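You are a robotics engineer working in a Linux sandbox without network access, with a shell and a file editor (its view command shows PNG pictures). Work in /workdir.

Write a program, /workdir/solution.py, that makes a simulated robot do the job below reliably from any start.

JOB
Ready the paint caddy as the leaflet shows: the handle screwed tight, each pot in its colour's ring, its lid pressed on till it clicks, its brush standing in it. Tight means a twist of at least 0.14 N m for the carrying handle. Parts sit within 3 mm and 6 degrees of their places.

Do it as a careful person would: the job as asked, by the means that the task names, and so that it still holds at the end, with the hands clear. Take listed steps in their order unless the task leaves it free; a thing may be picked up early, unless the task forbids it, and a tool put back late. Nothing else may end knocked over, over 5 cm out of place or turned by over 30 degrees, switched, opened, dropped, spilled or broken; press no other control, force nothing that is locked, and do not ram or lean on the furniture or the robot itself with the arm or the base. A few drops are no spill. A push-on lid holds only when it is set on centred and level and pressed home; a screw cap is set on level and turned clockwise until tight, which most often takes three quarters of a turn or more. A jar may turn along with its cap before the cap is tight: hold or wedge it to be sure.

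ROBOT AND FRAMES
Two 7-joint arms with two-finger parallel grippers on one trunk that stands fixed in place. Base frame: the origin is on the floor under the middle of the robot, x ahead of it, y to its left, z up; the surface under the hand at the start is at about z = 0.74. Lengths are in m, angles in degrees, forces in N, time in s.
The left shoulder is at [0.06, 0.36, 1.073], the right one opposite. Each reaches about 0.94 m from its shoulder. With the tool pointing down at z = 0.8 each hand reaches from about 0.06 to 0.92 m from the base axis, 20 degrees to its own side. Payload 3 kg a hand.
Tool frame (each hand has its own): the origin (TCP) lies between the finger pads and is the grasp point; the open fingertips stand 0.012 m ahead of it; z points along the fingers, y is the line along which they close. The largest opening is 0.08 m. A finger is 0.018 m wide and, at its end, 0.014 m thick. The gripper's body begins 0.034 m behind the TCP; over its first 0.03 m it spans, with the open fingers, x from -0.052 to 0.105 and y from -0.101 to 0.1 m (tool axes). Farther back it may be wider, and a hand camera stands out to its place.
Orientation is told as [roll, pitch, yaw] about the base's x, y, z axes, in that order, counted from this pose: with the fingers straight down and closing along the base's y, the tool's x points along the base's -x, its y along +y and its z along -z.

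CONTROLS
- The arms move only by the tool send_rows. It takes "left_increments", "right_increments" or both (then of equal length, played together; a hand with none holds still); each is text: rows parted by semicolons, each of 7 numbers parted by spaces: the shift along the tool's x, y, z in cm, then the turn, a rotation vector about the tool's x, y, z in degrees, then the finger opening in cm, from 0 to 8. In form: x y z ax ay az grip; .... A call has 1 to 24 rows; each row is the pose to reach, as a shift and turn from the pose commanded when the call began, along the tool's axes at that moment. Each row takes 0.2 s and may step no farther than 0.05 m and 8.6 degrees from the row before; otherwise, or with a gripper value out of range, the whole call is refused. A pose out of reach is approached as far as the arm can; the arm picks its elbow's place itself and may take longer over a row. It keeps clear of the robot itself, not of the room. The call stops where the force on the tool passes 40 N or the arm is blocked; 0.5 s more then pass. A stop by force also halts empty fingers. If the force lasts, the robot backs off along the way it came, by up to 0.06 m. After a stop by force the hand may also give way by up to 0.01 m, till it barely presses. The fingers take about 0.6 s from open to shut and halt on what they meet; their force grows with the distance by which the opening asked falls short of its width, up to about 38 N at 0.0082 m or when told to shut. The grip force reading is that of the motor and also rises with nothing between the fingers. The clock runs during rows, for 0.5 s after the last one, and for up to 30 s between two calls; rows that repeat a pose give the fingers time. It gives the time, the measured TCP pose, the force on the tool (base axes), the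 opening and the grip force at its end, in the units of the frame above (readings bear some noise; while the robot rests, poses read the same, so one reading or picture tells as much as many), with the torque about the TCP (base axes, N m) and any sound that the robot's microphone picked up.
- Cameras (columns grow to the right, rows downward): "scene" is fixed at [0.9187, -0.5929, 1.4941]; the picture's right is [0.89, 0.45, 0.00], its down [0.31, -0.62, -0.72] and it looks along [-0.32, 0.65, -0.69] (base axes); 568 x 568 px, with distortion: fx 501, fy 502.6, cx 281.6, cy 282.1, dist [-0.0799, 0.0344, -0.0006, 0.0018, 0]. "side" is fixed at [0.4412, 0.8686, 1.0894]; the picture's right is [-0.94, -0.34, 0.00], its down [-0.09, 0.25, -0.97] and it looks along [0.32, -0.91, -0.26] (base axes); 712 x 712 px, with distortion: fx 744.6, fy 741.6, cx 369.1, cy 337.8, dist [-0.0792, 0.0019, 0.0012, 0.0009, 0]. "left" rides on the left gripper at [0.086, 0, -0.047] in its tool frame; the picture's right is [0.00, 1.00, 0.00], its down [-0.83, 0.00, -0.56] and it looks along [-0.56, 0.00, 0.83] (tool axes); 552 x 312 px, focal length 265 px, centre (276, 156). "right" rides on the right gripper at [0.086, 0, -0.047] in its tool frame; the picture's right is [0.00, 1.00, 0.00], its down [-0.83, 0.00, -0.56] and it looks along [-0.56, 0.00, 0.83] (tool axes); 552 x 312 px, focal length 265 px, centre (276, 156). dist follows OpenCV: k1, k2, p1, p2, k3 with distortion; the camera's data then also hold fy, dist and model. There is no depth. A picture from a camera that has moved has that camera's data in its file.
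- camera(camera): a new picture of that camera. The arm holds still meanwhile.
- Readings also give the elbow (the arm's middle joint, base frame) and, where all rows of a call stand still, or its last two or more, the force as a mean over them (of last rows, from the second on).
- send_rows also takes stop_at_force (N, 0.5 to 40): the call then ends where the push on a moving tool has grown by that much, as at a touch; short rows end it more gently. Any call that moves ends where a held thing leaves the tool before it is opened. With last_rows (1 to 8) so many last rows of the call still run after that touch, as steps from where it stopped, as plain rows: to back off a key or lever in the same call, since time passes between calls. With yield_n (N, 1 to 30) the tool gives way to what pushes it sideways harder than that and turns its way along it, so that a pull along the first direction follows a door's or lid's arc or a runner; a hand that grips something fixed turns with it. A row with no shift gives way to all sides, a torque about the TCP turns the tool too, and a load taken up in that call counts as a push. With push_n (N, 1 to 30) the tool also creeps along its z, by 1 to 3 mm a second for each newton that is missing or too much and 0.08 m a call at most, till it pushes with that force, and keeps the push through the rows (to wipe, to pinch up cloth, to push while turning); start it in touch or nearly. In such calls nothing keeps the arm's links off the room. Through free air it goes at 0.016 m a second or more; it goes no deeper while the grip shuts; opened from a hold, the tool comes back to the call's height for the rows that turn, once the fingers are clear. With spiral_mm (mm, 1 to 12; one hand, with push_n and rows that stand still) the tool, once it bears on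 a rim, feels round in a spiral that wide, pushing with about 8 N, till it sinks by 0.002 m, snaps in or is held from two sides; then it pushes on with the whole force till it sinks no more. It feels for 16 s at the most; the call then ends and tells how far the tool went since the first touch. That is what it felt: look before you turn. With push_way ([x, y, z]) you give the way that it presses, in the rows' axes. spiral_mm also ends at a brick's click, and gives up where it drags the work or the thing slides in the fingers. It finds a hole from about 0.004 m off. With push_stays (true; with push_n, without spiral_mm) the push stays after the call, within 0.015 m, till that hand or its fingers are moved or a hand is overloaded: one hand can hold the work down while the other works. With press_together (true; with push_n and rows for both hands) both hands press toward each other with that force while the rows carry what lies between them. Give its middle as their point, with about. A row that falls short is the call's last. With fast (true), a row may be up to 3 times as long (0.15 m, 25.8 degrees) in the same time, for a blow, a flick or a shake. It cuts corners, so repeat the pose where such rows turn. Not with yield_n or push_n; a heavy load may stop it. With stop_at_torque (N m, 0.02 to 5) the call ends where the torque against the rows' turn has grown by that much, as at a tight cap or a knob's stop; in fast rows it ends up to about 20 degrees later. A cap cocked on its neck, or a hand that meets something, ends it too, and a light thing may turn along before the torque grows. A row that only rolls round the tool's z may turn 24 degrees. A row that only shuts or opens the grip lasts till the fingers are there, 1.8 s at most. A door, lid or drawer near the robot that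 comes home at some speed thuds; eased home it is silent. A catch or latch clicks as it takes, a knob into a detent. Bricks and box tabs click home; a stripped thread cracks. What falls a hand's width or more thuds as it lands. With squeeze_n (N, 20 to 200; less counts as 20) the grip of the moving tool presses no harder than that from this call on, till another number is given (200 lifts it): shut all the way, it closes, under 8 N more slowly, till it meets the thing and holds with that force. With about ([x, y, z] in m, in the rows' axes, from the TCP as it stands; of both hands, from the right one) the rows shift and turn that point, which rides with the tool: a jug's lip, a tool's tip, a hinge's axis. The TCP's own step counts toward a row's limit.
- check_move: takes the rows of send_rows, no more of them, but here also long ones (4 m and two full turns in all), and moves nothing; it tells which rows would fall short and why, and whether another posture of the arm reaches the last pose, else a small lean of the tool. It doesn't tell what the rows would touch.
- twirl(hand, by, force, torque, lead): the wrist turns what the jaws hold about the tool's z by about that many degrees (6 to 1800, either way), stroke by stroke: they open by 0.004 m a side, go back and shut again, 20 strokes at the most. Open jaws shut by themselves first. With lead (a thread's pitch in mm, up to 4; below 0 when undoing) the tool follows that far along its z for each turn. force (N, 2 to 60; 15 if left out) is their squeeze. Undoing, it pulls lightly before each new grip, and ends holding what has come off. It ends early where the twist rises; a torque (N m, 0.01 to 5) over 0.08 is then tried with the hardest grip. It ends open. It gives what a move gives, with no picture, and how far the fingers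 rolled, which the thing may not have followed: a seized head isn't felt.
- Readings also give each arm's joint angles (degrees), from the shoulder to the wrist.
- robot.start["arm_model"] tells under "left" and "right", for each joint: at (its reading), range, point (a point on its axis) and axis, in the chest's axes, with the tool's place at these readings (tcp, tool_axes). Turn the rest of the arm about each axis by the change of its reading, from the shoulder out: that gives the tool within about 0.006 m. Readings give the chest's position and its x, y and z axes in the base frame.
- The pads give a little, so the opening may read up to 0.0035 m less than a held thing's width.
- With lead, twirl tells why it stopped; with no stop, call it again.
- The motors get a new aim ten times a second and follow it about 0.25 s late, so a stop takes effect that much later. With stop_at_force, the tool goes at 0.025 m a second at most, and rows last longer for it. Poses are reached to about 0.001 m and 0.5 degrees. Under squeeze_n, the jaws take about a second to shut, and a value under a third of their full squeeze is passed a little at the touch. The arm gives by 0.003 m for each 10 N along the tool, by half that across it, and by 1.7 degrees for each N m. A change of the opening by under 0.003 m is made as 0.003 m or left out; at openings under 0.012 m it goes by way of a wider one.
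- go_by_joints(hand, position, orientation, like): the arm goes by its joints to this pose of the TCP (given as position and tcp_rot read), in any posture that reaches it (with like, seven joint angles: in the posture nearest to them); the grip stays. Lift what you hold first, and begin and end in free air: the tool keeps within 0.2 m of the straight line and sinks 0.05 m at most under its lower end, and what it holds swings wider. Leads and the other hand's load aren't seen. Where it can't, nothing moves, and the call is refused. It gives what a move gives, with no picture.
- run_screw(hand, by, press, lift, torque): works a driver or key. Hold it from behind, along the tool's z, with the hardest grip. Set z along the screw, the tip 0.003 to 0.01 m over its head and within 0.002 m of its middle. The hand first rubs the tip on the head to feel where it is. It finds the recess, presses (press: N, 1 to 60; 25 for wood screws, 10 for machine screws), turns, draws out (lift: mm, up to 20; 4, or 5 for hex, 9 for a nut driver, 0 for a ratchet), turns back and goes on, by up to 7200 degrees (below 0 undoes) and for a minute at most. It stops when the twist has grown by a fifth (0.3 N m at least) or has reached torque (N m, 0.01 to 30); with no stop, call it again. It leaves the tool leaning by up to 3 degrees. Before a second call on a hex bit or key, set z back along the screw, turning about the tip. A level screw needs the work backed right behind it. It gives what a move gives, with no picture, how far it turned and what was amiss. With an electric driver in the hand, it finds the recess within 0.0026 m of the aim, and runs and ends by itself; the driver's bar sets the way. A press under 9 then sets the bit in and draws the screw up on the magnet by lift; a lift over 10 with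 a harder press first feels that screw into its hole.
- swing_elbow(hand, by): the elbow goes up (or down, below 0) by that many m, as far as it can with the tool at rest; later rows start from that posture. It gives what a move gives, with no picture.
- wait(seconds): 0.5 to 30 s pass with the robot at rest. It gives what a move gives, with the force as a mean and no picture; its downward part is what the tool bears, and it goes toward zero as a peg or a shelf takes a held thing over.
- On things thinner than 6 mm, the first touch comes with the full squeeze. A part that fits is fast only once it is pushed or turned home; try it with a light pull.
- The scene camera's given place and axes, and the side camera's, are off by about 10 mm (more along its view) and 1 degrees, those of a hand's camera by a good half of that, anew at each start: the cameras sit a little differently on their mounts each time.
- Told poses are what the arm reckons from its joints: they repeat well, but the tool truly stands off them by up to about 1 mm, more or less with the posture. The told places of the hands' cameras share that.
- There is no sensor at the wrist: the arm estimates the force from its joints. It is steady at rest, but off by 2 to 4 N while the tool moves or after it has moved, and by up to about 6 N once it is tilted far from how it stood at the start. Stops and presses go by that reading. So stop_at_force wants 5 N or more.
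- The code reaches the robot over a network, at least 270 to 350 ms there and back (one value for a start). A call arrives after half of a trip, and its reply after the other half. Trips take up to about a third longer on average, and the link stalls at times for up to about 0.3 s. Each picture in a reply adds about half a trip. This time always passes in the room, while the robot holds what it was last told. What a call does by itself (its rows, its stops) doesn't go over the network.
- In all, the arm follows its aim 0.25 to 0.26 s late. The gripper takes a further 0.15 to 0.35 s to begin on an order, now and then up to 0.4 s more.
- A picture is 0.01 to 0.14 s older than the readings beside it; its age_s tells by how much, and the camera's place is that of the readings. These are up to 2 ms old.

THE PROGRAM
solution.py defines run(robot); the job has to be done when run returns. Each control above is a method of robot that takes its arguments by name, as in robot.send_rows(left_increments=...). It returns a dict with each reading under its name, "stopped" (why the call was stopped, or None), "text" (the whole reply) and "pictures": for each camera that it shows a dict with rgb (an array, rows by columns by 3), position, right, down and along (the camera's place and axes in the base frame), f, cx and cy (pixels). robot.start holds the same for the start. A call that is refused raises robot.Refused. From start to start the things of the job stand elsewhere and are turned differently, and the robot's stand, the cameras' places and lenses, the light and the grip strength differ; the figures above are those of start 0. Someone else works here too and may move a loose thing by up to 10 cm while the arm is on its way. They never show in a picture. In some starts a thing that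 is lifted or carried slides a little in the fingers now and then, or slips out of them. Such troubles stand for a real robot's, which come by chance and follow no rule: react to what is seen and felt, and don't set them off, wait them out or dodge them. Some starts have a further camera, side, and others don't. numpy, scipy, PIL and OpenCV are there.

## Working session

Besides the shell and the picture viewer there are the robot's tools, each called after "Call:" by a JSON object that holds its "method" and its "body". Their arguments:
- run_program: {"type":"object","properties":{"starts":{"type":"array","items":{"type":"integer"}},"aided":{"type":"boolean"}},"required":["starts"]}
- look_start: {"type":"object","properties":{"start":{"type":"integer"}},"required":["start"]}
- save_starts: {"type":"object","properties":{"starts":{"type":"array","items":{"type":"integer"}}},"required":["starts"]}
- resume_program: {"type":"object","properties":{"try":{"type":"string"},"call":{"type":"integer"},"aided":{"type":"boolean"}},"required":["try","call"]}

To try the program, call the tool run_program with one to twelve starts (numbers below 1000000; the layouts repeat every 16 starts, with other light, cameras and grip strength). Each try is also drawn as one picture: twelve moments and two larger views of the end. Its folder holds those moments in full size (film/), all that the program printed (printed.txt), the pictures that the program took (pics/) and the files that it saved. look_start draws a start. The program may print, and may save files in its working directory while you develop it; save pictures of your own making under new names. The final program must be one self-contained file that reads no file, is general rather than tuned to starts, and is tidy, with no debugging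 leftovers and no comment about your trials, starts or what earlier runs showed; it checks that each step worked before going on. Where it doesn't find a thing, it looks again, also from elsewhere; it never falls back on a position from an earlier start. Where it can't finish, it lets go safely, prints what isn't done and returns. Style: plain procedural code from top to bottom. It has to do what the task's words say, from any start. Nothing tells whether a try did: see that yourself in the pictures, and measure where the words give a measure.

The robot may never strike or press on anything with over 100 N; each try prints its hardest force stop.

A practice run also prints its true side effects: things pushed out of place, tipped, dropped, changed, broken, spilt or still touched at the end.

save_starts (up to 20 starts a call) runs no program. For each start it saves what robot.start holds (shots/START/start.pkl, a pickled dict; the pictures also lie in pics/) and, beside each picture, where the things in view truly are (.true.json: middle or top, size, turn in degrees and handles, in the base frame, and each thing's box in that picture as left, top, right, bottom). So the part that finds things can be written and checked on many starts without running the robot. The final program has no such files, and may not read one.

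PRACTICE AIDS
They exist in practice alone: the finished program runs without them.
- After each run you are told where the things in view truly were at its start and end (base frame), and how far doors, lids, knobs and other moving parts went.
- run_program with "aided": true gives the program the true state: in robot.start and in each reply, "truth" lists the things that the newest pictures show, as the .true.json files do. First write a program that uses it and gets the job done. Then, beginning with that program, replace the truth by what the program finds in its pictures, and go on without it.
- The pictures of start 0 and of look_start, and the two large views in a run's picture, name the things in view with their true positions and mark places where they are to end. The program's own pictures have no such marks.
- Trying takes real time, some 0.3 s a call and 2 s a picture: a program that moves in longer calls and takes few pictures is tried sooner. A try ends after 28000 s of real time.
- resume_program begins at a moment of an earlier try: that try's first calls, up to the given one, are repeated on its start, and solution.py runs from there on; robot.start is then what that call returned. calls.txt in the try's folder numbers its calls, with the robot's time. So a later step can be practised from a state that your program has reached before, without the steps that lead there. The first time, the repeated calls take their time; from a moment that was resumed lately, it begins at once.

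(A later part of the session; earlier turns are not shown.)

```bash
cd /workdir; mkdir -p dev; cat > dev/list.py <<'E'
import pickle,json,glob,numpy as np,cv2
for i in range(16):
    s=pickle.load(open(f'shots/{i}/start.pkl','rb'))
    T={}
    for f in glob.glob(f'shots/{i}/pics/*.true.json'):
        for t in json.load(open(f))['things']: T[t['name']]=t
    print('==',i,list(s['pictures']),s['left_position'],s['right_position'],s['left_tcp_rot'],s['right_tcp_rot'],s['chest position'], s['pictures']['scene']['position'], s['pictures']['scene']['rgb'].shape, s['pictures']['left']['rgb'].shape)
    for n in sorted(T):
        t=T[n]; print('  ',n,t['centre'],t['size'],t['yaw'],t['foot_top_z'],{k:v for k,v in t.items() if k not in('name','centre','size','yaw','foot_top_z','box','tilt')})
E
python3 dev/list.py
python3 - <<'E'
import pickle,cv2,numpy as np
ims=[]
for i in range(16):
    s=pickle.load(open(f'/workdir/shots/{i}/start.pkl','rb'))
    ims.append(cv2.resize(s['pictures']['scene']['rgb'][:,:,::-1],(500,500),interpolation=cv2.INTER_AREA))
for k in range(2):
    cv2.imwrite(f'/workdir/dev/scenes{k}.png',np.vstack([np.hstack(ims[8*k+4*r:8*k+4*r+4]) for r in range(2)]))
E
```

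```text
== 0 ['scene', 'right', 'left', 'side'] [0.6071, 0.1962, 1.0846] [0.529, -0.3635, 1.0396] [0.0, 0.0, 0.0] [0.0, 0.0, 0.0] [0.0, 0.0001, 1.073] [ 0.9187 -0.5929  1.4941] (568, 568, 3) (312, 552, 3)
   blue funnel lid [0.833, -0.134, 0.755] [0.056, 0.056, 0.022] 92.0 [0.744, 0.766] {}
   blue paint pot [0.844, 0.411, 0.771] [0.048, 0.048, 0.055] -100.0 [0.744, 0.799] {}
   carrying handle [0.822, 0.314, 0.819] [0.034, 0.034, 0.151] 80.0 [0.744, 0.895] {}
   lid and brush tray [0.749, -0.179, 0.764] [0.21, 0.27, 0.049] -88.0 [0.74, 0.789] {}
   paint caddy block [0.69, 0.083, 0.762] [0.19, 0.175, 0.044] 152.0 [0.74, 0.784] {}
   paint pot tray [0.751, 0.376, 0.749] [0.21, 0.27, 0.018] -100.0 [0.74, 0.758] {}
   red funnel lid [0.747, -0.134, 0.755] [0.056, 0.056, 0.022] 92.0 [0.744, 0.766] {}
   red paint pot [0.729, 0.407, 0.771] [0.048, 0.048, 0.055] 114.0 [0.744, 0.799] {}
   stubby blue brush [0.751, -0.237, 0.811] [0.013, 0.013, 0.135] -88.0 [0.744, 0.879] {}
   stubby red brush [0.826, -0.234, 0.811] [0.013, 0.013, 0.135] -88.0 [0.744, 0.879] {}
   stubby yellow brush [0.676, -0.24, 0.811] [0.013, 0.013, 0.135] -88.0 [0.744, 0.879] {}
   yellow funnel lid [0.662, -0.142, 0.755] [0.056, 0.056, 0.022] 92.0 [0.744, 0.766] {}
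   yellow paint pot [0.675, 0.344, 0.771] [0.048, 0.048, 0.055] -100.0 [0.744, 0.799] {}
== 1 ['scene', 'right', 'left', 'side'] [0.6448, 0.2384, 1.0616] [0.6037, -0.2861, 0.9976] [0.0, 0.0, 0.0] [0.0, 0.0, 0.0] [-0.0, -0.0001, 1.073] [0.9503 0.5108 1.6339] (568, 568, 3) (312, 552, 3)
   blue funnel lid [0.793, -0.077, 0.755] [0.056, 0.056, 0.022] 93.0 [0.744, 0.766] {}
   blue paint pot [0.781, 0.468, 0.771] [0.048, 0.048, 0.055] -97.0 [0.744, 0.799] {}
   carrying handle [0.763, 0.369, 0.819] [0.034, 0.034, 0.151] 83.0 [0.744, 0.895] {}
   lid and brush tray [0.709, -0.123, 0.764] [0.21, 0.27, 0.049] -87.0 [0.74, 0.789] {}
   paint caddy block [0.675, 0.139, 0.762] [0.19, 0.175, 0.044] 152.0 [0.74, 0.784] {}
   paint caddy leaflet [0.965, 0.13, 0.873] [0.42, 0.193, 0.265] -91.0 [0.74, 1.005] {}
   paint pot tray [0.69, 0.429, 0.749] [0.21, 0.27, 0.018] -97.0 [0.74, 0.758] {}
   red funnel lid [0.703, -0.12, 0.755] [0.056, 0.056, 0.022] -124.0 [0.744, 0.766] {}
   red paint pot [0.689, 0.489, 0.771] [0.048, 0.048, 0.055] 40.0 [0.744, 0.799] {}
   stubby blue brush [0.712, -0.181, 0.811] [0.013, 0.013, 0.135] -87.0 [0.744, 0.879] {}
   stubby red brush [0.787, -0.177, 0.811] [0.013, 0.013, 0.135] -87.0 [0.744, 0.879] {}
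   stubby yellow brush [0.637, -0.185, 0.811] [0.013, 0.013, 0.135] -87.0 [0.744, 0.879] {}
   yellow funnel lid [0.621, -0.088, 0.755] [0.056, 0.056, 0.022] 93.0 [0.744, 0.766] {}
   yellow paint pot [0.615, 0.394, 0.771] [0.048, 0.048, 0.055] -97.0 [0.744, 0.799] {}
== 2 ['scene', 'right', 'left', 'side'] [0.5933, 0.316, 1.0637] [0.5575, -0.2806, 1.0668] [0.0, 0.0, 0.0] [0.0, -0.1, 0.0] [0.0001, 0.0001, 1.0731] [0.8605 0.6464 1.5958] (568, 568, 3) (312, 552, 3)
   blue funnel lid [0.746, -0.023, 0.755] [0.056, 0.056, 0.022] 86.0 [0.744, 0.766] {}
   blue paint pot [0.745, 0.513, 0.771] [0.048, 0.048, 0.055] -87.0 [0.744, 0.799] {}
   carrying handle [0.744, 0.413, 0.819] [0.034, 0.034, 0.151] 93.0 [0.744, 0.895] {}
   lid and brush tray [0.657, -0.059, 0.764] [0.21, 0.27, 0.049] -94.0 [0.74, 0.789] {}
   paint caddy block [0.657, 0.212, 0.762] [0.19, 0.175, 0.044] 23.0 [0.74, 0.784] {}
   paint caddy leaflet [0.92, 0.226, 0.873] [0.42, 0.193, 0.265] -89.0 [0.74, 1.005] {}
   paint pot tray [0.662, 0.459, 0.749] [0.21, 0.27, 0.018] -87.0 [0.74, 0.758] {}
   red funnel lid [0.649, -0.056, 0.755] [0.056, 0.056, 0.022] 105.0 [0.744, 0.766] {}
   red paint pot [0.609, 0.493, 0.771] [0.048, 0.048, 0.055] -14.0 [0.744, 0.799] {}
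   stubby blue brush [0.653, -0.117, 0.811] [0.013, 0.013, 0.135] -94.0 [0.744, 0.879] {}
   stubby red brush [0.728, -0.122, 0.811] [0.013, 0.013, 0.135] -94.0 [0.744, 0.879] {}
   stubby yellow brush [0.578, -0.111, 0.811] [0.013, 0.013, 0.135] -94.0 [0.744, 0.879] {}
   yellow funnel lid [0.574, -0.012, 0.755] [0.056, 0.056, 0.022] 86.0 [0.744, 0.766] {}
   yellow paint pot [0.594, 0.411, 0.771] [0.048, 0.048, 0.055] -87.0 [0.744, 0.799] {}
== 3 ['scene', 'right', 'left', 'side'] [0.5228, 0.2063, 0.9952] [0.5368, -0.2079, 1.0964] [0.0, -0.1, 0.0] [0.0, 0.0, 0.0] [0.0002, -0.0001, 1.073] [0.6382 0.7035 1.6187] (568, 568, 3) (312, 552, 3)
   blue funnel lid [0.746, -0.032, 0.755] [0.056, 0.056, 0.022] 93.0 [0.744, 0.766] {}
   blue paint pot [0.746, 0.546, 0.771] [0.048, 0.048, 0.055] -87.0 [0.744, 0.799] {}
   carrying handle [0.746, 0.446, 0.819] [0.034, 0.034, 0.151] 93.0 [0.744, 0.895] {}
   lid and brush tray [0.662, -0.079, 0.764] [0.21, 0.27, 0.049] -87.0 [0.74, 0.789] {}
   paint caddy block [0.65, 0.185, 0.762] [0.19, 0.175, 0.044] 76.0 [0.74, 0.784] {}
   paint caddy leaflet [0.915, 0.2, 0.873] [0.42, 0.193, 0.265] -90.0 [0.74, 1.005] {}
   paint pot tray [0.664, 0.492, 0.749] [0.21, 0.27, 0.018] -87.0 [0.74, 0.758] {}
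   red funnel lid [0.653, -0.03, 0.755] [0.056, 0.056, 0.022] -74.0 [0.744, 0.766] {}
   red paint pot [0.665, 0.445, 0.771] [0.048, 0.048, 0.055] -112.0 [0.744, 0.799] {}
   stubby blue brush [0.665, -0.137, 0.811] [0.013, 0.013, 0.135] -87.0 [0.744, 0.879] {}
   stubby red brush [0.74, -0.133, 0.811] [0.013, 0.013, 0.135] -87.0 [0.744, 0.879] {}
   stubby yellow brush [0.591, -0.14, 0.811] [0.013, 0.013, 0.135] -87.0 [0.744, 0.879] {}
   yellow funnel lid [0.575, -0.043, 0.755] [0.056, 0.056, 0.022] 93.0 [0.744, 0.766] {}
   yellow paint pot [0.596, 0.444, 0.771] [0.048, 0.048, 0.055] -87.0 [0.744, 0.799] {}
== 4 ['scene', 'right', 'left', 'side'] [0.5849, 0.2021, 0.9905] [0.5324, -0.3104, 1.0343] [0.1, 0.1, 0.1] [0.0, 0.0, 0.0] [0.0, -0.0001, 1.073] [0.7501 0.7923 1.4679] (568, 568, 3) (312, 552, 3)
   blue funnel lid [0.801, -0.088, 0.755] [0.056, 0.056, 0.022] 90.0 [0.744, 0.766] {}
   blue paint pot [0.8, 0.48, 0.771] [0.048, 0.048, 0.055] -90.0 [0.744, 0.799] {}
   carrying handle [0.795, 0.38, 0.819] [0.034, 0.034, 0.151] 90.0 [0.744, 0.895] {}
   lid and brush tray [0.715, -0.13, 0.764] [0.21, 0.27, 0.049] -90.0 [0.74, 0.789] {}
   paint caddy block [0.648, 0.16, 0.762] [0.19, 0.175, 0.044] -179.0 [0.74, 0.784] {}
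   paint caddy leaflet [0.969, 0.182, 0.873] [0.42, 0.193, 0.265] -89.0 [0.74, 1.005] {}
   paint pot tray [0.715, 0.43, 0.749] [0.21, 0.27, 0.018] -90.0 [0.74, 0.758] {}
   red funnel lid [0.708, -0.076, 0.755] [0.056, 0.056, 0.022] 108.0 [0.744, 0.766] {}
   red paint pot [0.657, 0.466, 0.771] [0.048, 0.048, 0.055] 156.0 [0.744, 0.799] {}
   stubby blue brush [0.715, -0.188, 0.811] [0.013, 0.013, 0.135] -90.0 [0.744, 0.879] {}
   stubby red brush [0.79, -0.188, 0.811] [0.013, 0.013, 0.135] -90.0 [0.744, 0.879] {}
   stubby yellow brush [0.64, -0.188, 0.811] [0.013, 0.013, 0.135] -90.0 [0.744, 0.879] {}
   yellow funnel lid [0.629, -0.09, 0.755] [0.056, 0.056, 0.022] 90.0 [0.744, 0.766] {}
   yellow paint pot [0.645, 0.385, 0.771] [0.048, 0.048, 0.055] -90.0 [0.744, 0.799] {}
== 5 ['scene', 'right', 'left', 'side'] [0.6316, 0.2185, 1.072] [0.4478, -0.2695, 0.9934] [-0.1, 0.0, 0.1] [0.0, 0.0, 0.0] [0.0, 0.0, 1.0733] [ 0.7346 -0.4008  1.594 ] (568, 568, 3) (312, 552, 3)
   blue funnel lid [0.741, -0.124, 0.755] [0.056, 0.056, 0.022] 92.0 [0.744, 0.766] {}
   blue paint pot [0.737, 0.432, 0.771] [0.048, 0.048, 0.055] -86.0 [0.744, 0.799] {}
   carrying handle [0.74, 0.332, 0.819] [0.034, 0.034, 0.151] 94.0 [0.744, 0.895] {}
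   lid and brush tray [0.657, -0.169, 0.764] [0.21, 0.27, 0.049] -88.0 [0.74, 0.789] {}
   paint caddy block [0.635, 0.111, 0.762] [0.19, 0.175, 0.044] 107.0 [0.74, 0.784] {}
   paint caddy leaflet [0.915, 0.1, 0.873] [0.42, 0.193, 0.265] -90.0 [0.74, 1.005] {}
   paint pot tray [0.656, 0.375, 0.749] [0.21, 0.27, 0.018] -86.0 [0.74, 0.758] {}
   red funnel lid [0.655, -0.124, 0.755] [0.056, 0.056, 0.022] 92.0 [0.744, 0.766] {}
   red paint pot [0.611, 0.428, 0.771] [0.048, 0.048, 0.055] -97.0 [0.744, 0.799] {}
   stubby blue brush [0.659, -0.227, 0.811] [0.013, 0.013, 0.135] -88.0 [0.744, 0.879] {}
   stubby red brush [0.734, -0.224, 0.811] [0.013, 0.013, 0.135] -88.0 [0.744, 0.879] {}
   stubby yellow brush [0.584, -0.23, 0.811] [0.013, 0.013, 0.135] -88.0 [0.744, 0.879] {}
   yellow funnel lid [0.569, -0.133, 0.755] [0.056, 0.056, 0.022] 92.0 [0.744, 0.766] {}
   yellow paint pot [0.59, 0.325, 0.771] [0.048, 0.048, 0.055] -86.0 [0.744, 0.799] {}
== 6 ['scene', 'right', 'left', 'side'] [0.5078, 0.1491, 1.0178] [0.5776, -0.2963, 0.9982] [0.1, 0.0, 0.0] [0.0, 0.0, 0.0] [0.0001, 0.0, 1.0731] [0.8437 1.0558 1.7057] (568, 568, 3) (312, 552, 3)
   blue funnel lid [0.74, -0.077, 0.755] [0.056, 0.056, 0.022] 94.0 [0.744, 0.766] {}
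   blue paint pot [0.744, 0.512, 0.771] [0.048, 0.048, 0.055] -93.0 [0.744, 0.799] {}
   carrying handle [0.733, 0.413, 0.819] [0.034, 0.034, 0.151] 87.0 [0.744, 0.895] {}
   lid and brush tray [0.657, -0.125, 0.764] [0.21, 0.27, 0.049] -86.0 [0.74, 0.789] {}
   paint caddy block [0.627, 0.159, 0.762] [0.19, 0.175, 0.044] -159.0 [0.74, 0.784] {}
   paint caddy leaflet [0.915, 0.15, 0.873] [0.42, 0.193, 0.265] -90.0 [0.74, 1.005] {}
   paint pot tray [0.656, 0.467, 0.749] [0.21, 0.27, 0.018] -93.0 [0.74, 0.758] {}
   red funnel lid [0.654, -0.08, 0.755] [0.056, 0.056, 0.022] 94.0 [0.744, 0.766] {}
   red paint pot [0.661, 0.428, 0.771] [0.048, 0.048, 0.055] -170.0 [0.744, 0.799] {}
   stubby blue brush [0.661, -0.183, 0.811] [0.013, 0.013, 0.135] -86.0 [0.744, 0.879] {}
   stubby red brush [0.736, -0.178, 0.811] [0.013, 0.013, 0.135] -86.0 [0.744, 0.879] {}
   stubby yellow brush [0.586, -0.188, 0.811] [0.013, 0.013, 0.135] -86.0 [0.744, 0.879] {}
   yellow funnel lid [0.568, -0.091, 0.755] [0.056, 0.056, 0.022] 94.0 [0.744, 0.766] {}
   yellow paint pot [0.584, 0.426, 0.771] [0.048, 0.048, 0.055] -93.0 [0.744, 0.799] {}
== 7 ['scene', 'right', 'left', 'side'] [0.5968, 0.2574, 1.0149] [0.4507, -0.7346, 0.9934] [0.0, 0.0, 0.0] [-0.1, 0.0, 0.1] [0.0002, -0.0001, 1.073] [ 0.1747 -0.5448  1.8311] (568, 568, 3) (312, 552, 3)
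   blue funnel lid [0.801, -0.038, 0.755] [0.056, 0.056, 0.022] 90.0 [0.744, 0.766] {}
   blue paint pot [0.8, 0.53, 0.771] [0.048, 0.048, 0.055] -90.0 [0.744, 0.799] {}
   carrying handle [0.795, 0.43, 0.819] [0.034, 0.034, 0.151] 90.0 [0.744, 0.895] {}
   paint caddy block [0.669, 0.207, 0.762] [0.19, 0.175, 0.044] 138.0 [0.74, 0.784] {}
   paint caddy leaflet [0.963, 0.202, 0.873] [0.42, 0.193, 0.265] -90.0 [0.74, 1.005] {}
   paint pot tray [0.715, 0.48, 0.749] [0.21, 0.27, 0.018] -90.0 [0.74, 0.758] {}
   red funnel lid [0.715, -0.035, 0.755] [0.056, 0.056, 0.022] 90.0 [0.744, 0.766] {}
   red paint pot [0.66, 0.523, 0.771] [0.048, 0.048, 0.055] 131.0 [0.744, 0.799] {}
   stubby blue brush [0.715, -0.138, 0.811] [0.013, 0.013, 0.135] -90.0 [0.744, 0.879] {}
   stubby red brush [0.79, -0.138, 0.811] [0.013, 0.013, 0.135] -90.0 [0.744, 0.879] {}
   stubby yellow brush [0.64, -0.138, 0.811] [0.013, 0.013, 0.135] -90.0 [0.744, 0.879] {}
   yellow funnel lid [0.629, -0.04, 0.755] [0.056, 0.056, 0.022] 90.0 [0.744, 0.766] {}
   yellow paint pot [0.645, 0.435, 0.771] [0.048, 0.048, 0.055] -90.0 [0.744, 0.799] {}
== 8 ['scene', 'right', 'left', 'side'] [0.5671, 0.2108, 1.0955] [0.4511, -0.2808, 1.0369] [0.0, -0.1, 0.0] [0.0, 0.0, 0.0] [-0.0, 0.0002, 1.0729] [ 0.422  -0.4097  1.6182] (568, 568, 3) (312, 552, 3)
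   blue funnel lid [0.851, -0.138, 0.755] [0.056, 0.056, 0.022] 90.0 [0.744, 0.766] {}
   blue paint pot [0.834, 0.461, 0.771] [0.048, 0.048, 0.055] -86.0 [0.744, 0.799] {}
   carrying handle [0.835, 0.361, 0.819] [0.034, 0.034, 0.151] 94.0 [0.744, 0.895] {}
   lid and brush tray [0.765, -0.18, 0.764] [0.21, 0.27, 0.049] -90.0 [0.74, 0.789] {}
   paint caddy block [0.745, 0.144, 0.762] [0.19, 0.175, 0.044] -17.0 [0.74, 0.784] {}
   paint pot tray [0.752, 0.405, 0.749] [0.21, 0.27, 0.018] -86.0 [0.74, 0.758] {}
   red funnel lid [0.765, -0.135, 0.755] [0.056, 0.056, 0.022] 90.0 [0.744, 0.766] {}
   red paint pot [0.709, 0.435, 0.771] [0.048, 0.048, 0.055] -179.0 [0.744, 0.799] {}
   stubby blue brush [0.765, -0.238, 0.811] [0.013, 0.013, 0.135] -90.0 [0.744, 0.879] {}
   stubby red brush [0.84, -0.238, 0.811] [0.013, 0.013, 0.135] -90.0 [0.744, 0.879] {}
   stubby yellow brush [0.69, -0.238, 0.811] [0.013, 0.013, 0.135] -90.0 [0.744, 0.879] {}
   yellow funnel lid [0.679, -0.14, 0.755] [0.056, 0.056, 0.022] 90.0 [0.744, 0.766] {}
   yellow paint pot [0.685, 0.356, 0.771] [0.048, 0.048, 0.055] -86.0 [0.744, 0.799] {}
== 9 ['scene', 'right', 'left', 'side'] [0.5748, 0.1682, 1.0805] [0.4391, -0.3338, 1.042] [0.0, 0.0, 0.0] [-0.1, 0.0, 0.0] [-0.0001, 0.0001, 1.073] [ 0.7575 -0.6177  1.5005] (568, 568, 3) (312, 552, 3)
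   blue funnel lid [0.78, -0.128, 0.755] [0.056, 0.056, 0.022] 95.0 [0.744, 0.766] {}
   blue paint pot [0.768, 0.467, 0.771] [0.048, 0.048, 0.055] -79.0 [0.744, 0.799] {}
   carrying handle [0.783, 0.368, 0.819] [0.034, 0.034, 0.151] 101.0 [0.744, 0.895] {}
   lid and brush tray [0.698, -0.177, 0.764] [0.21, 0.27, 0.049] -85.0 [0.74, 0.789] {}
   paint caddy block [0.667, 0.116, 0.762] [0.19, 0.175, 0.044] 15.0 [0.74, 0.784] {}
   paint pot tray [0.694, 0.401, 0.749] [0.21, 0.27, 0.018] -79.0 [0.74, 0.758] {}
   red funnel lid [0.682, -0.14, 0.755] [0.056, 0.056, 0.022] 0.0 [0.744, 0.766] {}
   red paint pot [0.712, 0.43, 0.771] [0.048, 0.048, 0.055] -74.0 [0.744, 0.799] {}
   stubby blue brush [0.702, -0.235, 0.811] [0.013, 0.013, 0.135] -85.0 [0.744, 0.879] {}
   stubby red brush [0.777, -0.229, 0.811] [0.013, 0.013, 0.135] -85.0 [0.744, 0.879] {}
   stubby yellow brush [0.628, -0.241, 0.811] [0.013, 0.013, 0.135] -85.0 [0.744, 0.879] {}
   yellow funnel lid [0.609, -0.145, 0.755] [0.056, 0.056, 0.022] 95.0 [0.744, 0.766] {}
   yellow paint pot [0.635, 0.343, 0.771] [0.048, 0.048, 0.055] -79.0 [0.744, 0.799] {}
== 10 ['scene', 'right', 'left', 'side'] [0.5761, 0.2088, 1.0028] [0.5347, -0.3135, 1.0122] [0.0, 0.0, 0.1] [0.0, 0.0, 0.0] [0.0001, 0.0001, 1.073] [ 0.9034 -0.4414  1.5797] (568, 568, 3) (312, 552, 3)
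   blue funnel lid [0.801, -0.038, 0.755] [0.056, 0.056, 0.022] 90.0 [0.744, 0.766] {}
   blue paint pot [0.784, 0.516, 0.771] [0.048, 0.048, 0.055] -95.0 [0.744, 0.799] {}
   carrying handle [0.771, 0.417, 0.819] [0.034, 0.034, 0.151] 85.0 [0.744, 0.895] {}
   lid and brush tray [0.715, -0.08, 0.764] [0.21, 0.27, 0.049] -90.0 [0.74, 0.789] {}
   paint caddy block [0.644, 0.154, 0.762] [0.19, 0.175, 0.044] 98.0 [0.74, 0.784] {}
   paint caddy leaflet [0.966, 0.221, 0.873] [0.42, 0.193, 0.265] -90.0 [0.74, 1.005] {}
   paint pot tray [0.695, 0.473, 0.749] [0.21, 0.27, 0.018] -95.0 [0.74, 0.758] {}
   red funnel lid [0.724, -0.058, 0.755] [0.056, 0.056, 0.022] -15.0 [0.744, 0.766] {}
   red paint pot [0.697, 0.521, 0.771] [0.048, 0.048, 0.055] -95.0 [0.744, 0.799] {}
   stubby blue brush [0.715, -0.138, 0.811] [0.013, 0.013, 0.135] -90.0 [0.744, 0.879] {}
   stubby red brush [0.79, -0.138, 0.811] [0.013, 0.013, 0.135] -90.0 [0.744, 0.879] {}
   stubby yellow brush [0.64, -0.138, 0.811] [0.013, 0.013, 0.135] -90.0 [0.744, 0.879] {}
   yellow funnel lid [0.629, -0.04, 0.755] [0.056, 0.056, 0.022] 90.0 [0.744, 0.766] {}
   yellow paint pot [0.622, 0.434, 0.771] [0.048, 0.048, 0.055] -95.0 [0.744, 0.799] {}
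== 11 ['scene', 'right', 'left', 'side'] [0.5688, 0.1531, 0.9895] [0.6397, -0.2574, 1.0262] [0.0, 0.0, 0.0] [0.0, 0.0, 0.0] [-0.0001, 0.0001, 1.073] [0.8333 0.7976 1.4587] (568, 568, 3) (312, 552, 3)
   blue funnel lid [0.851, -0.088, 0.755] [0.056, 0.056, 0.022] 90.0 [0.744, 0.766] {}
   blue paint pot [0.848, 0.489, 0.771] [0.048, 0.048, 0.055] -92.0 [0.744, 0.799] {}
   carrying handle [0.84, 0.389, 0.819] [0.034, 0.034, 0.151] 88.0 [0.744, 0.895] {}
   lid and brush tray [0.765, -0.13, 0.764] [0.21, 0.27, 0.049] -90.0 [0.74, 0.789] {}
   paint caddy block [0.708, 0.184, 0.762] [0.19, 0.175, 0.044] 30.0 [0.74, 0.784] {}
   paint pot tray [0.761, 0.442, 0.749] [0.21, 0.27, 0.018] -92.0 [0.74, 0.758] {}
   red funnel lid [0.765, -0.085, 0.755] [0.056, 0.056, 0.022] 90.0 [0.744, 0.766] {}
   red paint pot [0.761, 0.49, 0.771] [0.048, 0.048, 0.055] -92.0 [0.744, 0.799] {}
   stubby blue brush [0.765, -0.188, 0.811] [0.013, 0.013, 0.135] -90.0 [0.744, 0.879] {}
   stubby red brush [0.84, -0.188, 0.811] [0.013, 0.013, 0.135] -90.0 [0.744, 0.879] {}
   stubby yellow brush [0.69, -0.188, 0.811] [0.013, 0.013, 0.135] -90.0 [0.744, 0.879] {}
   yellow funnel lid [0.679, -0.09, 0.755] [0.056, 0.056, 0.022] 90.0 [0.744, 0.766] {}
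   yellow paint pot [0.69, 0.399, 0.771] [0.048, 0.048, 0.055] -92.0 [0.744, 0.799] {}
== 12 ['scene', 'right', 'left', 'side'] [0.588, 0.3093, 0.9961] [0.6038, -0.2497, 1.0385] [0.0, 0.0, 0.0] [0.0, 0.0, 0.0] [-0.0001, -0.0001, 1.0731] [0.9258 1.0971 1.638 ] (568, 568, 3) (312, 552, 3)
   blue funnel lid [0.741, -0.036, 0.755] [0.056, 0.056, 0.022] 88.0 [0.744, 0.766] {}
   blue paint pot [0.745, 0.529, 0.771] [0.048, 0.048, 0.055] -91.0 [0.744, 0.799] {}
   carrying handle [0.739, 0.429, 0.819] [0.034, 0.034, 0.151] 89.0 [0.744, 0.895] {}
   lid and brush tray [0.653, -0.075, 0.764] [0.21, 0.27, 0.049] -92.0 [0.74, 0.789] {}
   paint caddy block [0.673, 0.233, 0.762] [0.19, 0.175, 0.044] -8.0 [0.74, 0.784] {}
   paint caddy leaflet [0.917, 0.186, 0.873] [0.42, 0.193, 0.265] -89.0 [0.74, 1.005] {}
   paint pot tray [0.66, 0.48, 0.749] [0.21, 0.27, 0.018] -91.0 [0.74, 0.758] {}
   red funnel lid [0.655, -0.03, 0.755] [0.056, 0.056, 0.022] 88.0 [0.744, 0.766] {}
   red paint pot [0.675, 0.511, 0.771] [0.048, 0.048, 0.055] 116.0 [0.744, 0.799] {}
   stubby blue brush [0.651, -0.133, 0.811] [0.013, 0.013, 0.135] -92.0 [0.744, 0.879] {}
   stubby red brush [0.726, -0.136, 0.811] [0.013, 0.013, 0.135] -92.0 [0.744, 0.879] {}
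   stubby yellow brush [0.576, -0.13, 0.811] [0.013, 0.013, 0.135] -92.0 [0.744, 0.879] {}
   yellow funnel lid [0.569, -0.032, 0.755] [0.056, 0.056, 0.022] 88.0 [0.744, 0.766] {}
   yellow paint pot [0.589, 0.435, 0.771] [0.048, 0.048, 0.055] -91.0 [0.744, 0.799] {}
== 13 ['scene', 'right', 'left', 'side'] [0.6191, 0.2521, 1.0426] [0.5177, -0.2061, 1.053] [0.0, 0.0, 0.0] [0.0, 0.0, 0.0] [0.0001, -0.0, 1.0731] [0.0688 0.6568 1.3856] (568, 568, 3) (312, 552, 3)
   blue funnel lid [0.736, -0.042, 0.755] [0.056, 0.056, 0.022] 88.0 [0.744, 0.766] {}
   blue paint pot [0.748, 0.51, 0.771] [0.048, 0.048, 0.055] -96.0 [0.744, 0.799] {}
   carrying handle [0.732, 0.411, 0.819] [0.034, 0.034, 0.151] 84.0 [0.744, 0.895] {}
   lid and brush tray [0.648, -0.082, 0.764] [0.21, 0.27, 0.049] -92.0 [0.74, 0.789] {}
   paint caddy block [0.616, 0.185, 0.762] [0.19, 0.175, 0.044] 14.0 [0.74, 0.784] {}
   paint caddy leaflet [0.915, 0.2, 0.873] [0.42, 0.193, 0.265] -90.0 [0.74, 1.005] {}
   paint pot tray [0.658, 0.47, 0.749] [0.21, 0.27, 0.018] -96.0 [0.74, 0.758] {}
   red funnel lid [0.659, -0.048, 0.755] [0.056, 0.056, 0.022] -23.0 [0.744, 0.766] {}
   red paint pot [0.628, 0.513, 0.771] [0.048, 0.048, 0.055] -13.0 [0.744, 0.799] {}
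   stubby blue brush [0.647, -0.14, 0.811] [0.013, 0.013, 0.135] -92.0 [0.744, 0.879] {}
   stubby red brush [0.722, -0.142, 0.811] [0.013, 0.013, 0.135] -92.0 [0.744, 0.879] {}
   stubby yellow brush [0.572, -0.138, 0.811] [0.013, 0.013, 0.135] -92.0 [0.744, 0.879] {}
   yellow funnel lid [0.564, -0.04, 0.755] [0.056, 0.056, 0.022] 88.0 [0.744, 0.766] {}
   yellow paint pot [0.583, 0.432, 0.771] [0.048, 0.048, 0.055] -96.0 [0.744, 0.799] {}
== 14 ['scene', 'right', 'left', 'side'] [0.5496, 0.1331, 1.0827] [0.4497, -0.2849, 1.0349] [0.1, 0.1, 0.0] [0.0, 0.0, 0.1] [0.0, 0.0001, 1.073] [0.1112 0.5839 1.4105] (568, 568, 3) (312, 552, 3)
   blue funnel lid [0.779, -0.142, 0.755] [0.056, 0.056, 0.022] 88.0 [0.744, 0.766] {}
   blue paint pot [0.797, 0.44, 0.771] [0.048, 0.048, 0.055] -91.0 [0.744, 0.799] {}
   carrying handle [0.791, 0.34, 0.819] [0.034, 0.034, 0.151] 89.0 [0.744, 0.895] {}
   lid and brush tray [0.692, -0.182, 0.764] [0.21, 0.27, 0.049] -92.0 [0.74, 0.789] {}
   paint caddy block [0.663, 0.127, 0.762] [0.19, 0.175, 0.044] -180.0 [0.74, 0.784] {}
   red funnel lid [0.693, -0.137, 0.755] [0.056, 0.056, 0.022] 88.0 [0.744, 0.766] {}
   red paint pot [0.721, 0.418, 0.771] [0.048, 0.048, 0.055] -140.0 [0.744, 0.799] {}
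   stubby blue brush [0.691, -0.24, 0.811] [0.013, 0.013, 0.135] -92.0 [0.744, 0.879] {}
   stubby red brush [0.765, -0.242, 0.811] [0.013, 0.013, 0.135] -92.0 [0.744, 0.879] {}
   stubby yellow brush [0.616, -0.237, 0.811] [0.013, 0.013, 0.135] -92.0 [0.744, 0.879] {}
   yellow funnel lid [0.607, -0.139, 0.755] [0.056, 0.056, 0.022] 88.0 [0.744, 0.766] {}
   yellow paint pot [0.641, 0.347, 0.771] [0.048, 0.048, 0.055] -91.0 [0.744, 0.799] {}
== 15 ['scene', 'right', 'left', 'side'] [0.6192, 0.1803, 1.0876] [0.4631, -0.3125, 1.0171] [0.0, 0.0, 0.0] [0.0, -0.1, 0.1] [-0.0002, -0.0001, 1.0728] [0.0775 0.6079 1.3459] (568, 568, 3) (312, 552, 3)
   blue funnel lid [0.751, -0.138, 0.755] [0.056, 0.056, 0.022] 90.0 [0.744, 0.766] {}
   blue paint pot [0.741, 0.44, 0.771] [0.048, 0.048, 0.055] -89.0 [0.744, 0.799] {}
   carrying handle [0.738, 0.34, 0.819] [0.034, 0.034, 0.151] 91.0 [0.744, 0.895] {}
   lid and brush tray [0.665, -0.18, 0.764] [0.21, 0.27, 0.049] -90.0 [0.74, 0.789] {}
   paint caddy block [0.65, 0.088, 0.762] [0.19, 0.175, 0.044] 98.0 [0.74, 0.784] {}
   paint caddy leaflet [0.922, 0.069, 0.873] [0.42, 0.193, 0.265] -90.0 [0.74, 1.005] {}
   paint pot tray [0.657, 0.389, 0.749] [0.21, 0.27, 0.018] -89.0 [0.74, 0.758] {}
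   red funnel lid [0.665, -0.135, 0.755] [0.056, 0.056, 0.022] 90.0 [0.744, 0.766] {}
   red paint pot [0.654, 0.436, 0.771] [0.048, 0.048, 0.055] -89.0 [0.744, 0.799] {}
   stubby blue brush [0.665, -0.238, 0.811] [0.013, 0.013, 0.135] -90.0 [0.744, 0.879] {}
   stubby red brush [0.74, -0.238, 0.811] [0.013, 0.013, 0.135] -90.0 [0.744, 0.879] {}
   stubby yellow brush [0.59, -0.238, 0.811] [0.013, 0.013, 0.135] -90.0 [0.744, 0.879] {}
   yellow funnel lid [0.579, -0.14, 0.755] [0.056, 0.056, 0.022] 90.0 [0.744, 0.766] {}
   yellow paint pot [0.588, 0.342, 0.771] [0.048, 0.048, 0.055] -89.0 [0.744, 0.799] {}
```

View /workdir/dev/scenes0.png

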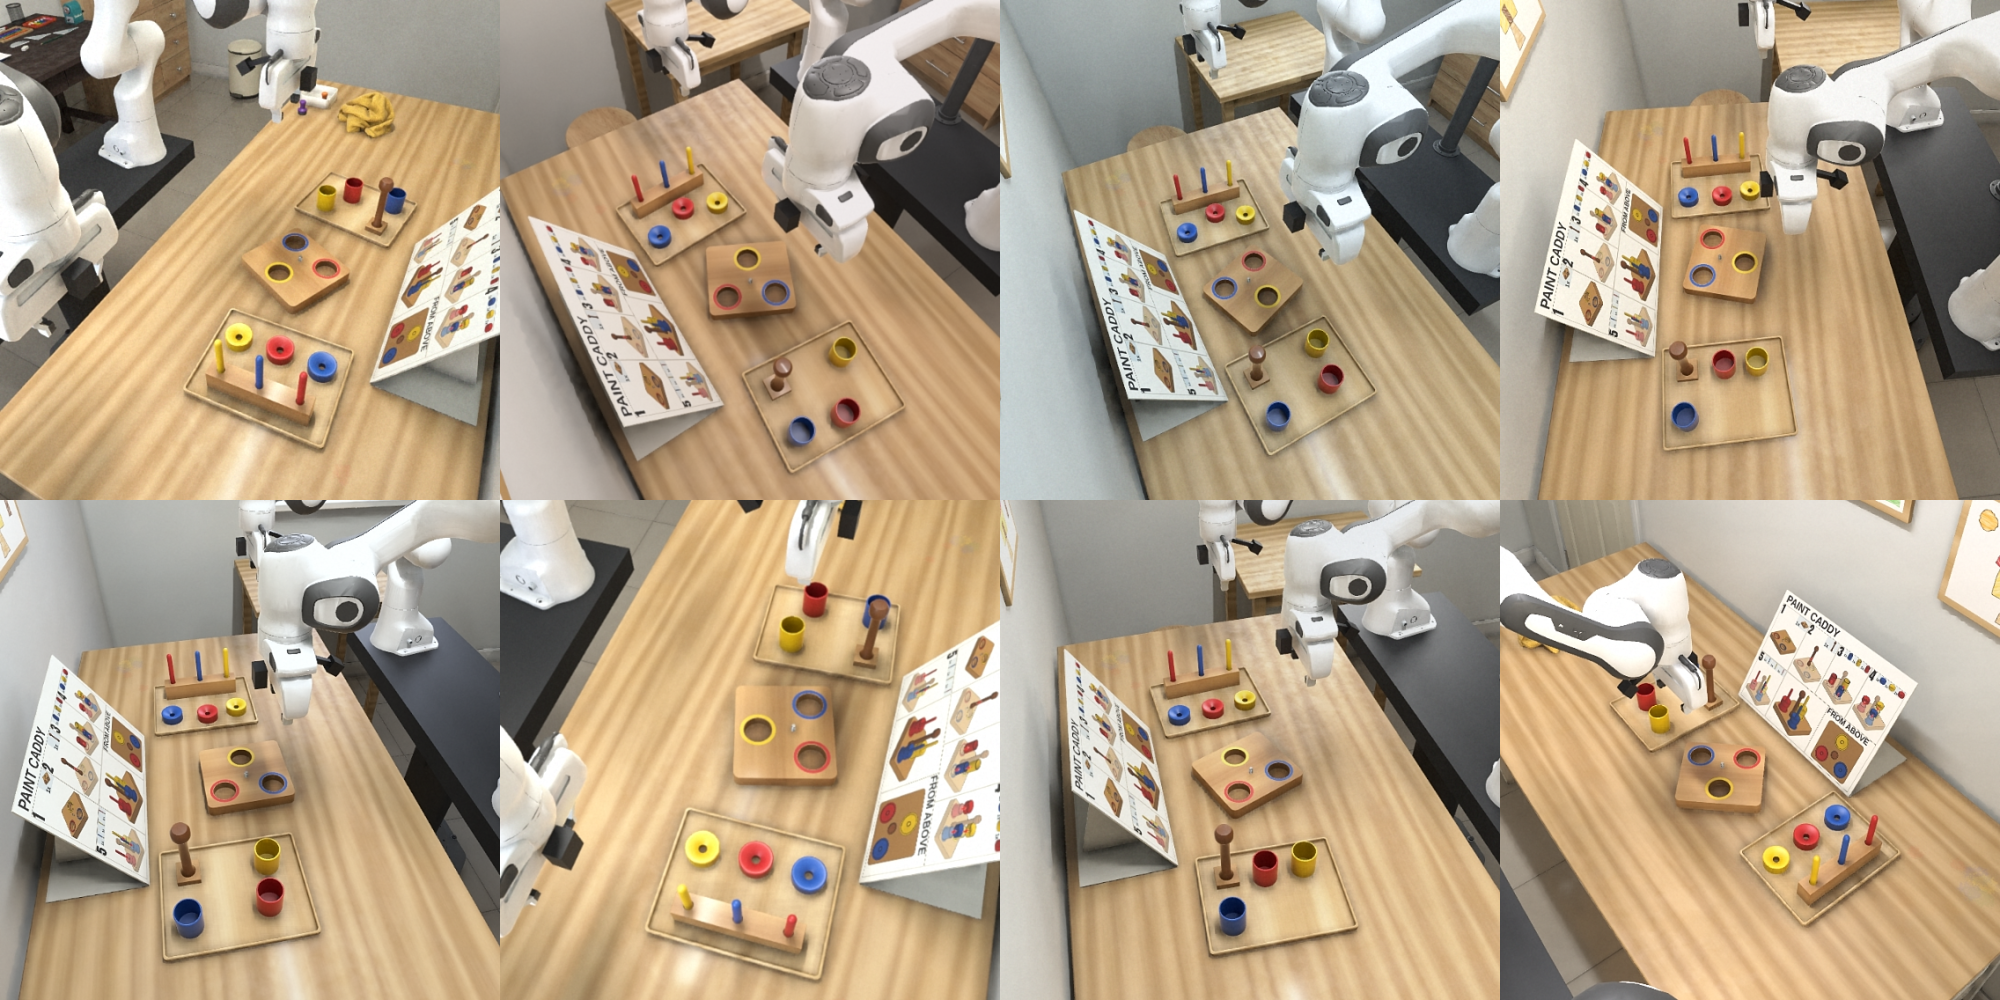

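View /workdir/dev/scenes1.png

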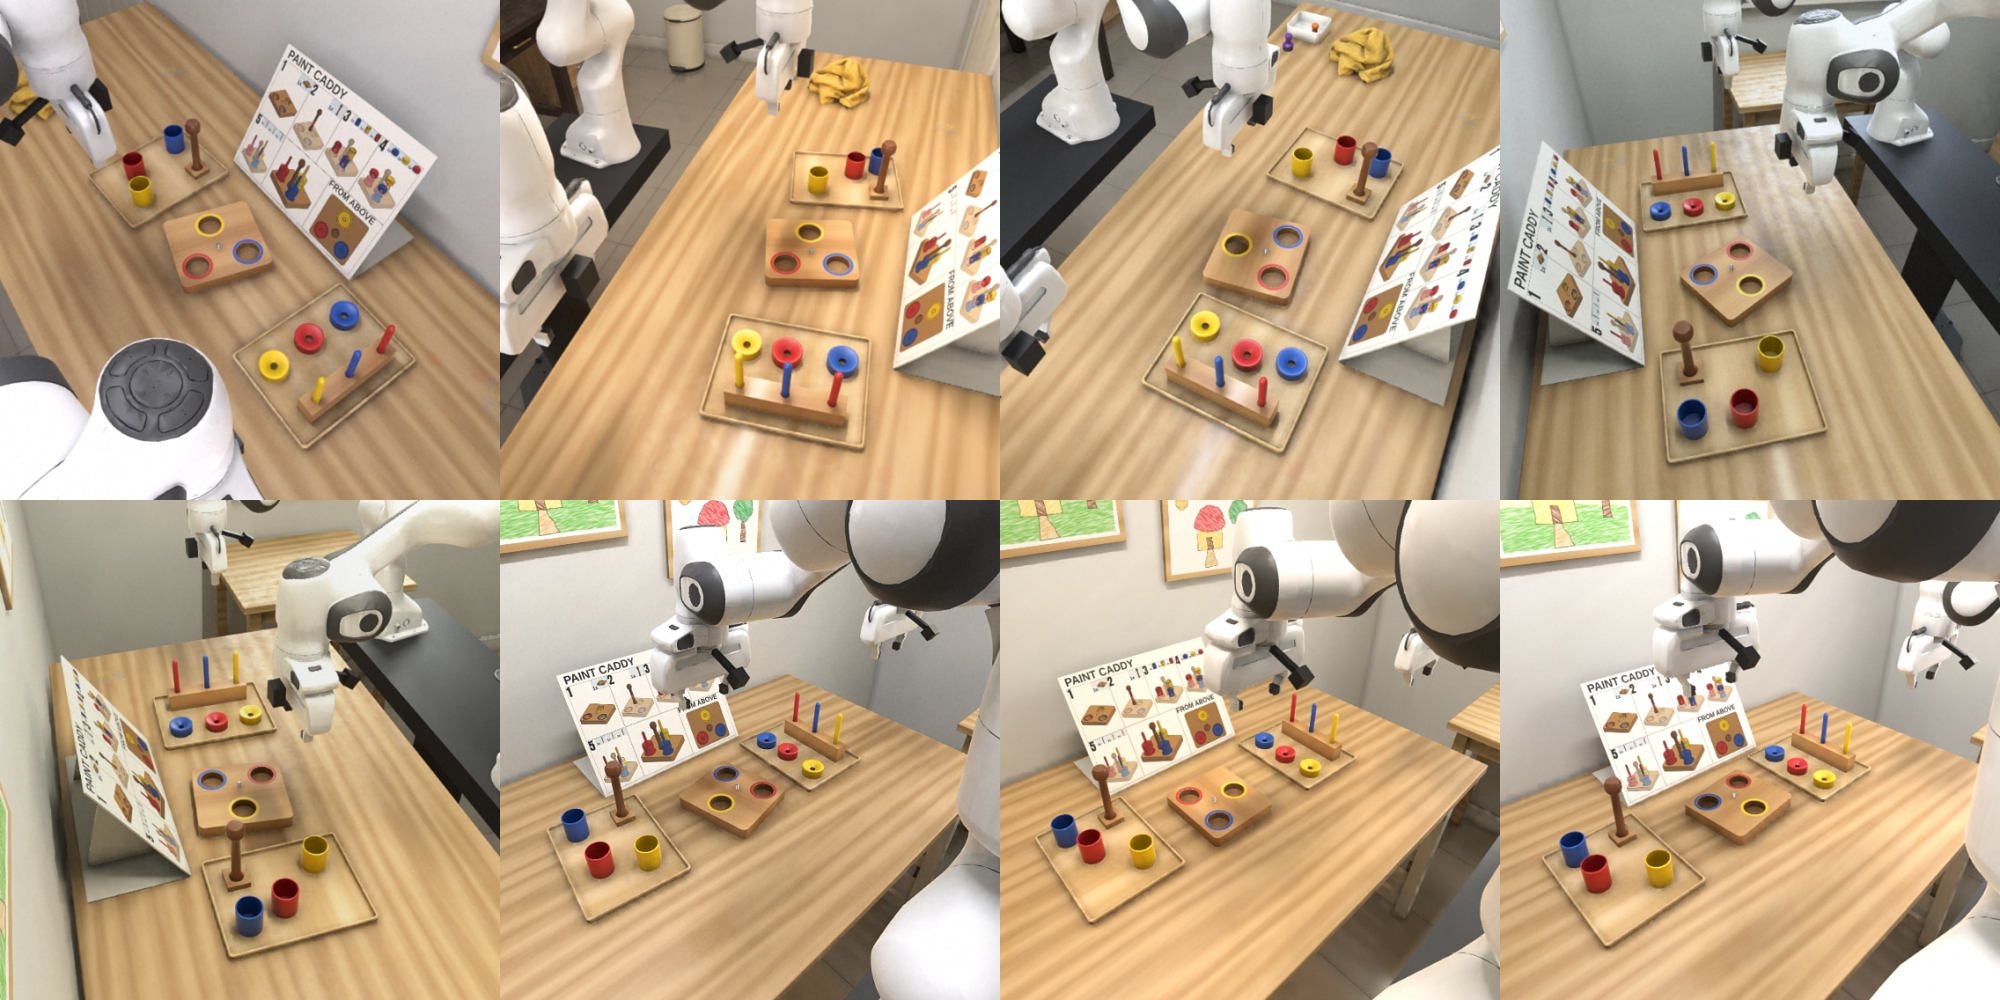

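```bash
cd /workdir; python3 - <<'E'
import pickle,cv2,numpy as np
ims=[]
for i in range(16):
    s=pickle.load(open(f'/workdir/shots/{i}/start.pkl','rb'))
    ims.append(cv2.resize(s['pictures']['side']['rgb'][:,:,::-1],(450,450),interpolation=cv2.INTER_AREA))
    print(i,s['pictures']['side']['position'],s['pictures']['side']['f'],s['pictures']['left']['f'],s['pictures']['right']['f'], s['pictures']['left'].get('dist'))
cv2.imwrite(f'/workdir/dev/sides.png',np.vstack([np.hstack(ims[4*r:4*r+4]) for r in range(4)]))
E
```

```text
0 [0.4412 0.8686 1.0894] 744.6 264.9 264.9 None
1 [0.3922 0.9143 1.138 ] 813.5 264.9 264.9 None
2 [0.0087 0.7117 1.1968] 630.4 264.9 264.9 None
3 [0.1119 0.8354 1.2037] 662.0 264.9 264.9 None
4 [ 0.1034 -0.5221  1.2752] 797.6 264.9 264.9 None
5 [0.1187 0.7234 1.2064] 664.1 264.9 264.9 None
6 [0.0432 1.1991 1.1891] 915.7 264.9 264.9 None
7 [0.0443 0.8321 1.1082] 564.5 264.9 264.9 None
8 [-0.0568  0.9998  1.3768] 862.4 264.9 264.9 None
9 [-0.0086  1.1365  1.1531] 915.7 264.9 264.9 None
10 [0.384  0.9715 1.0585] 752.9 264.9 264.9 None
11 [ 0.2755 -0.6198  1.0633] 747.9 264.9 264.9 None
12 [0.2439 0.9205 1.1173] 720.9 264.9 264.9 None
13 [ 0.4139 -0.6339  1.1432] 835.8 264.9 264.9 None
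14 [-0.1589  1.4448  1.3095] 915.7 264.9 264.9 None
15 [0.1232 1.1671 1.1176] 915.7 264.9 264.9 None
```

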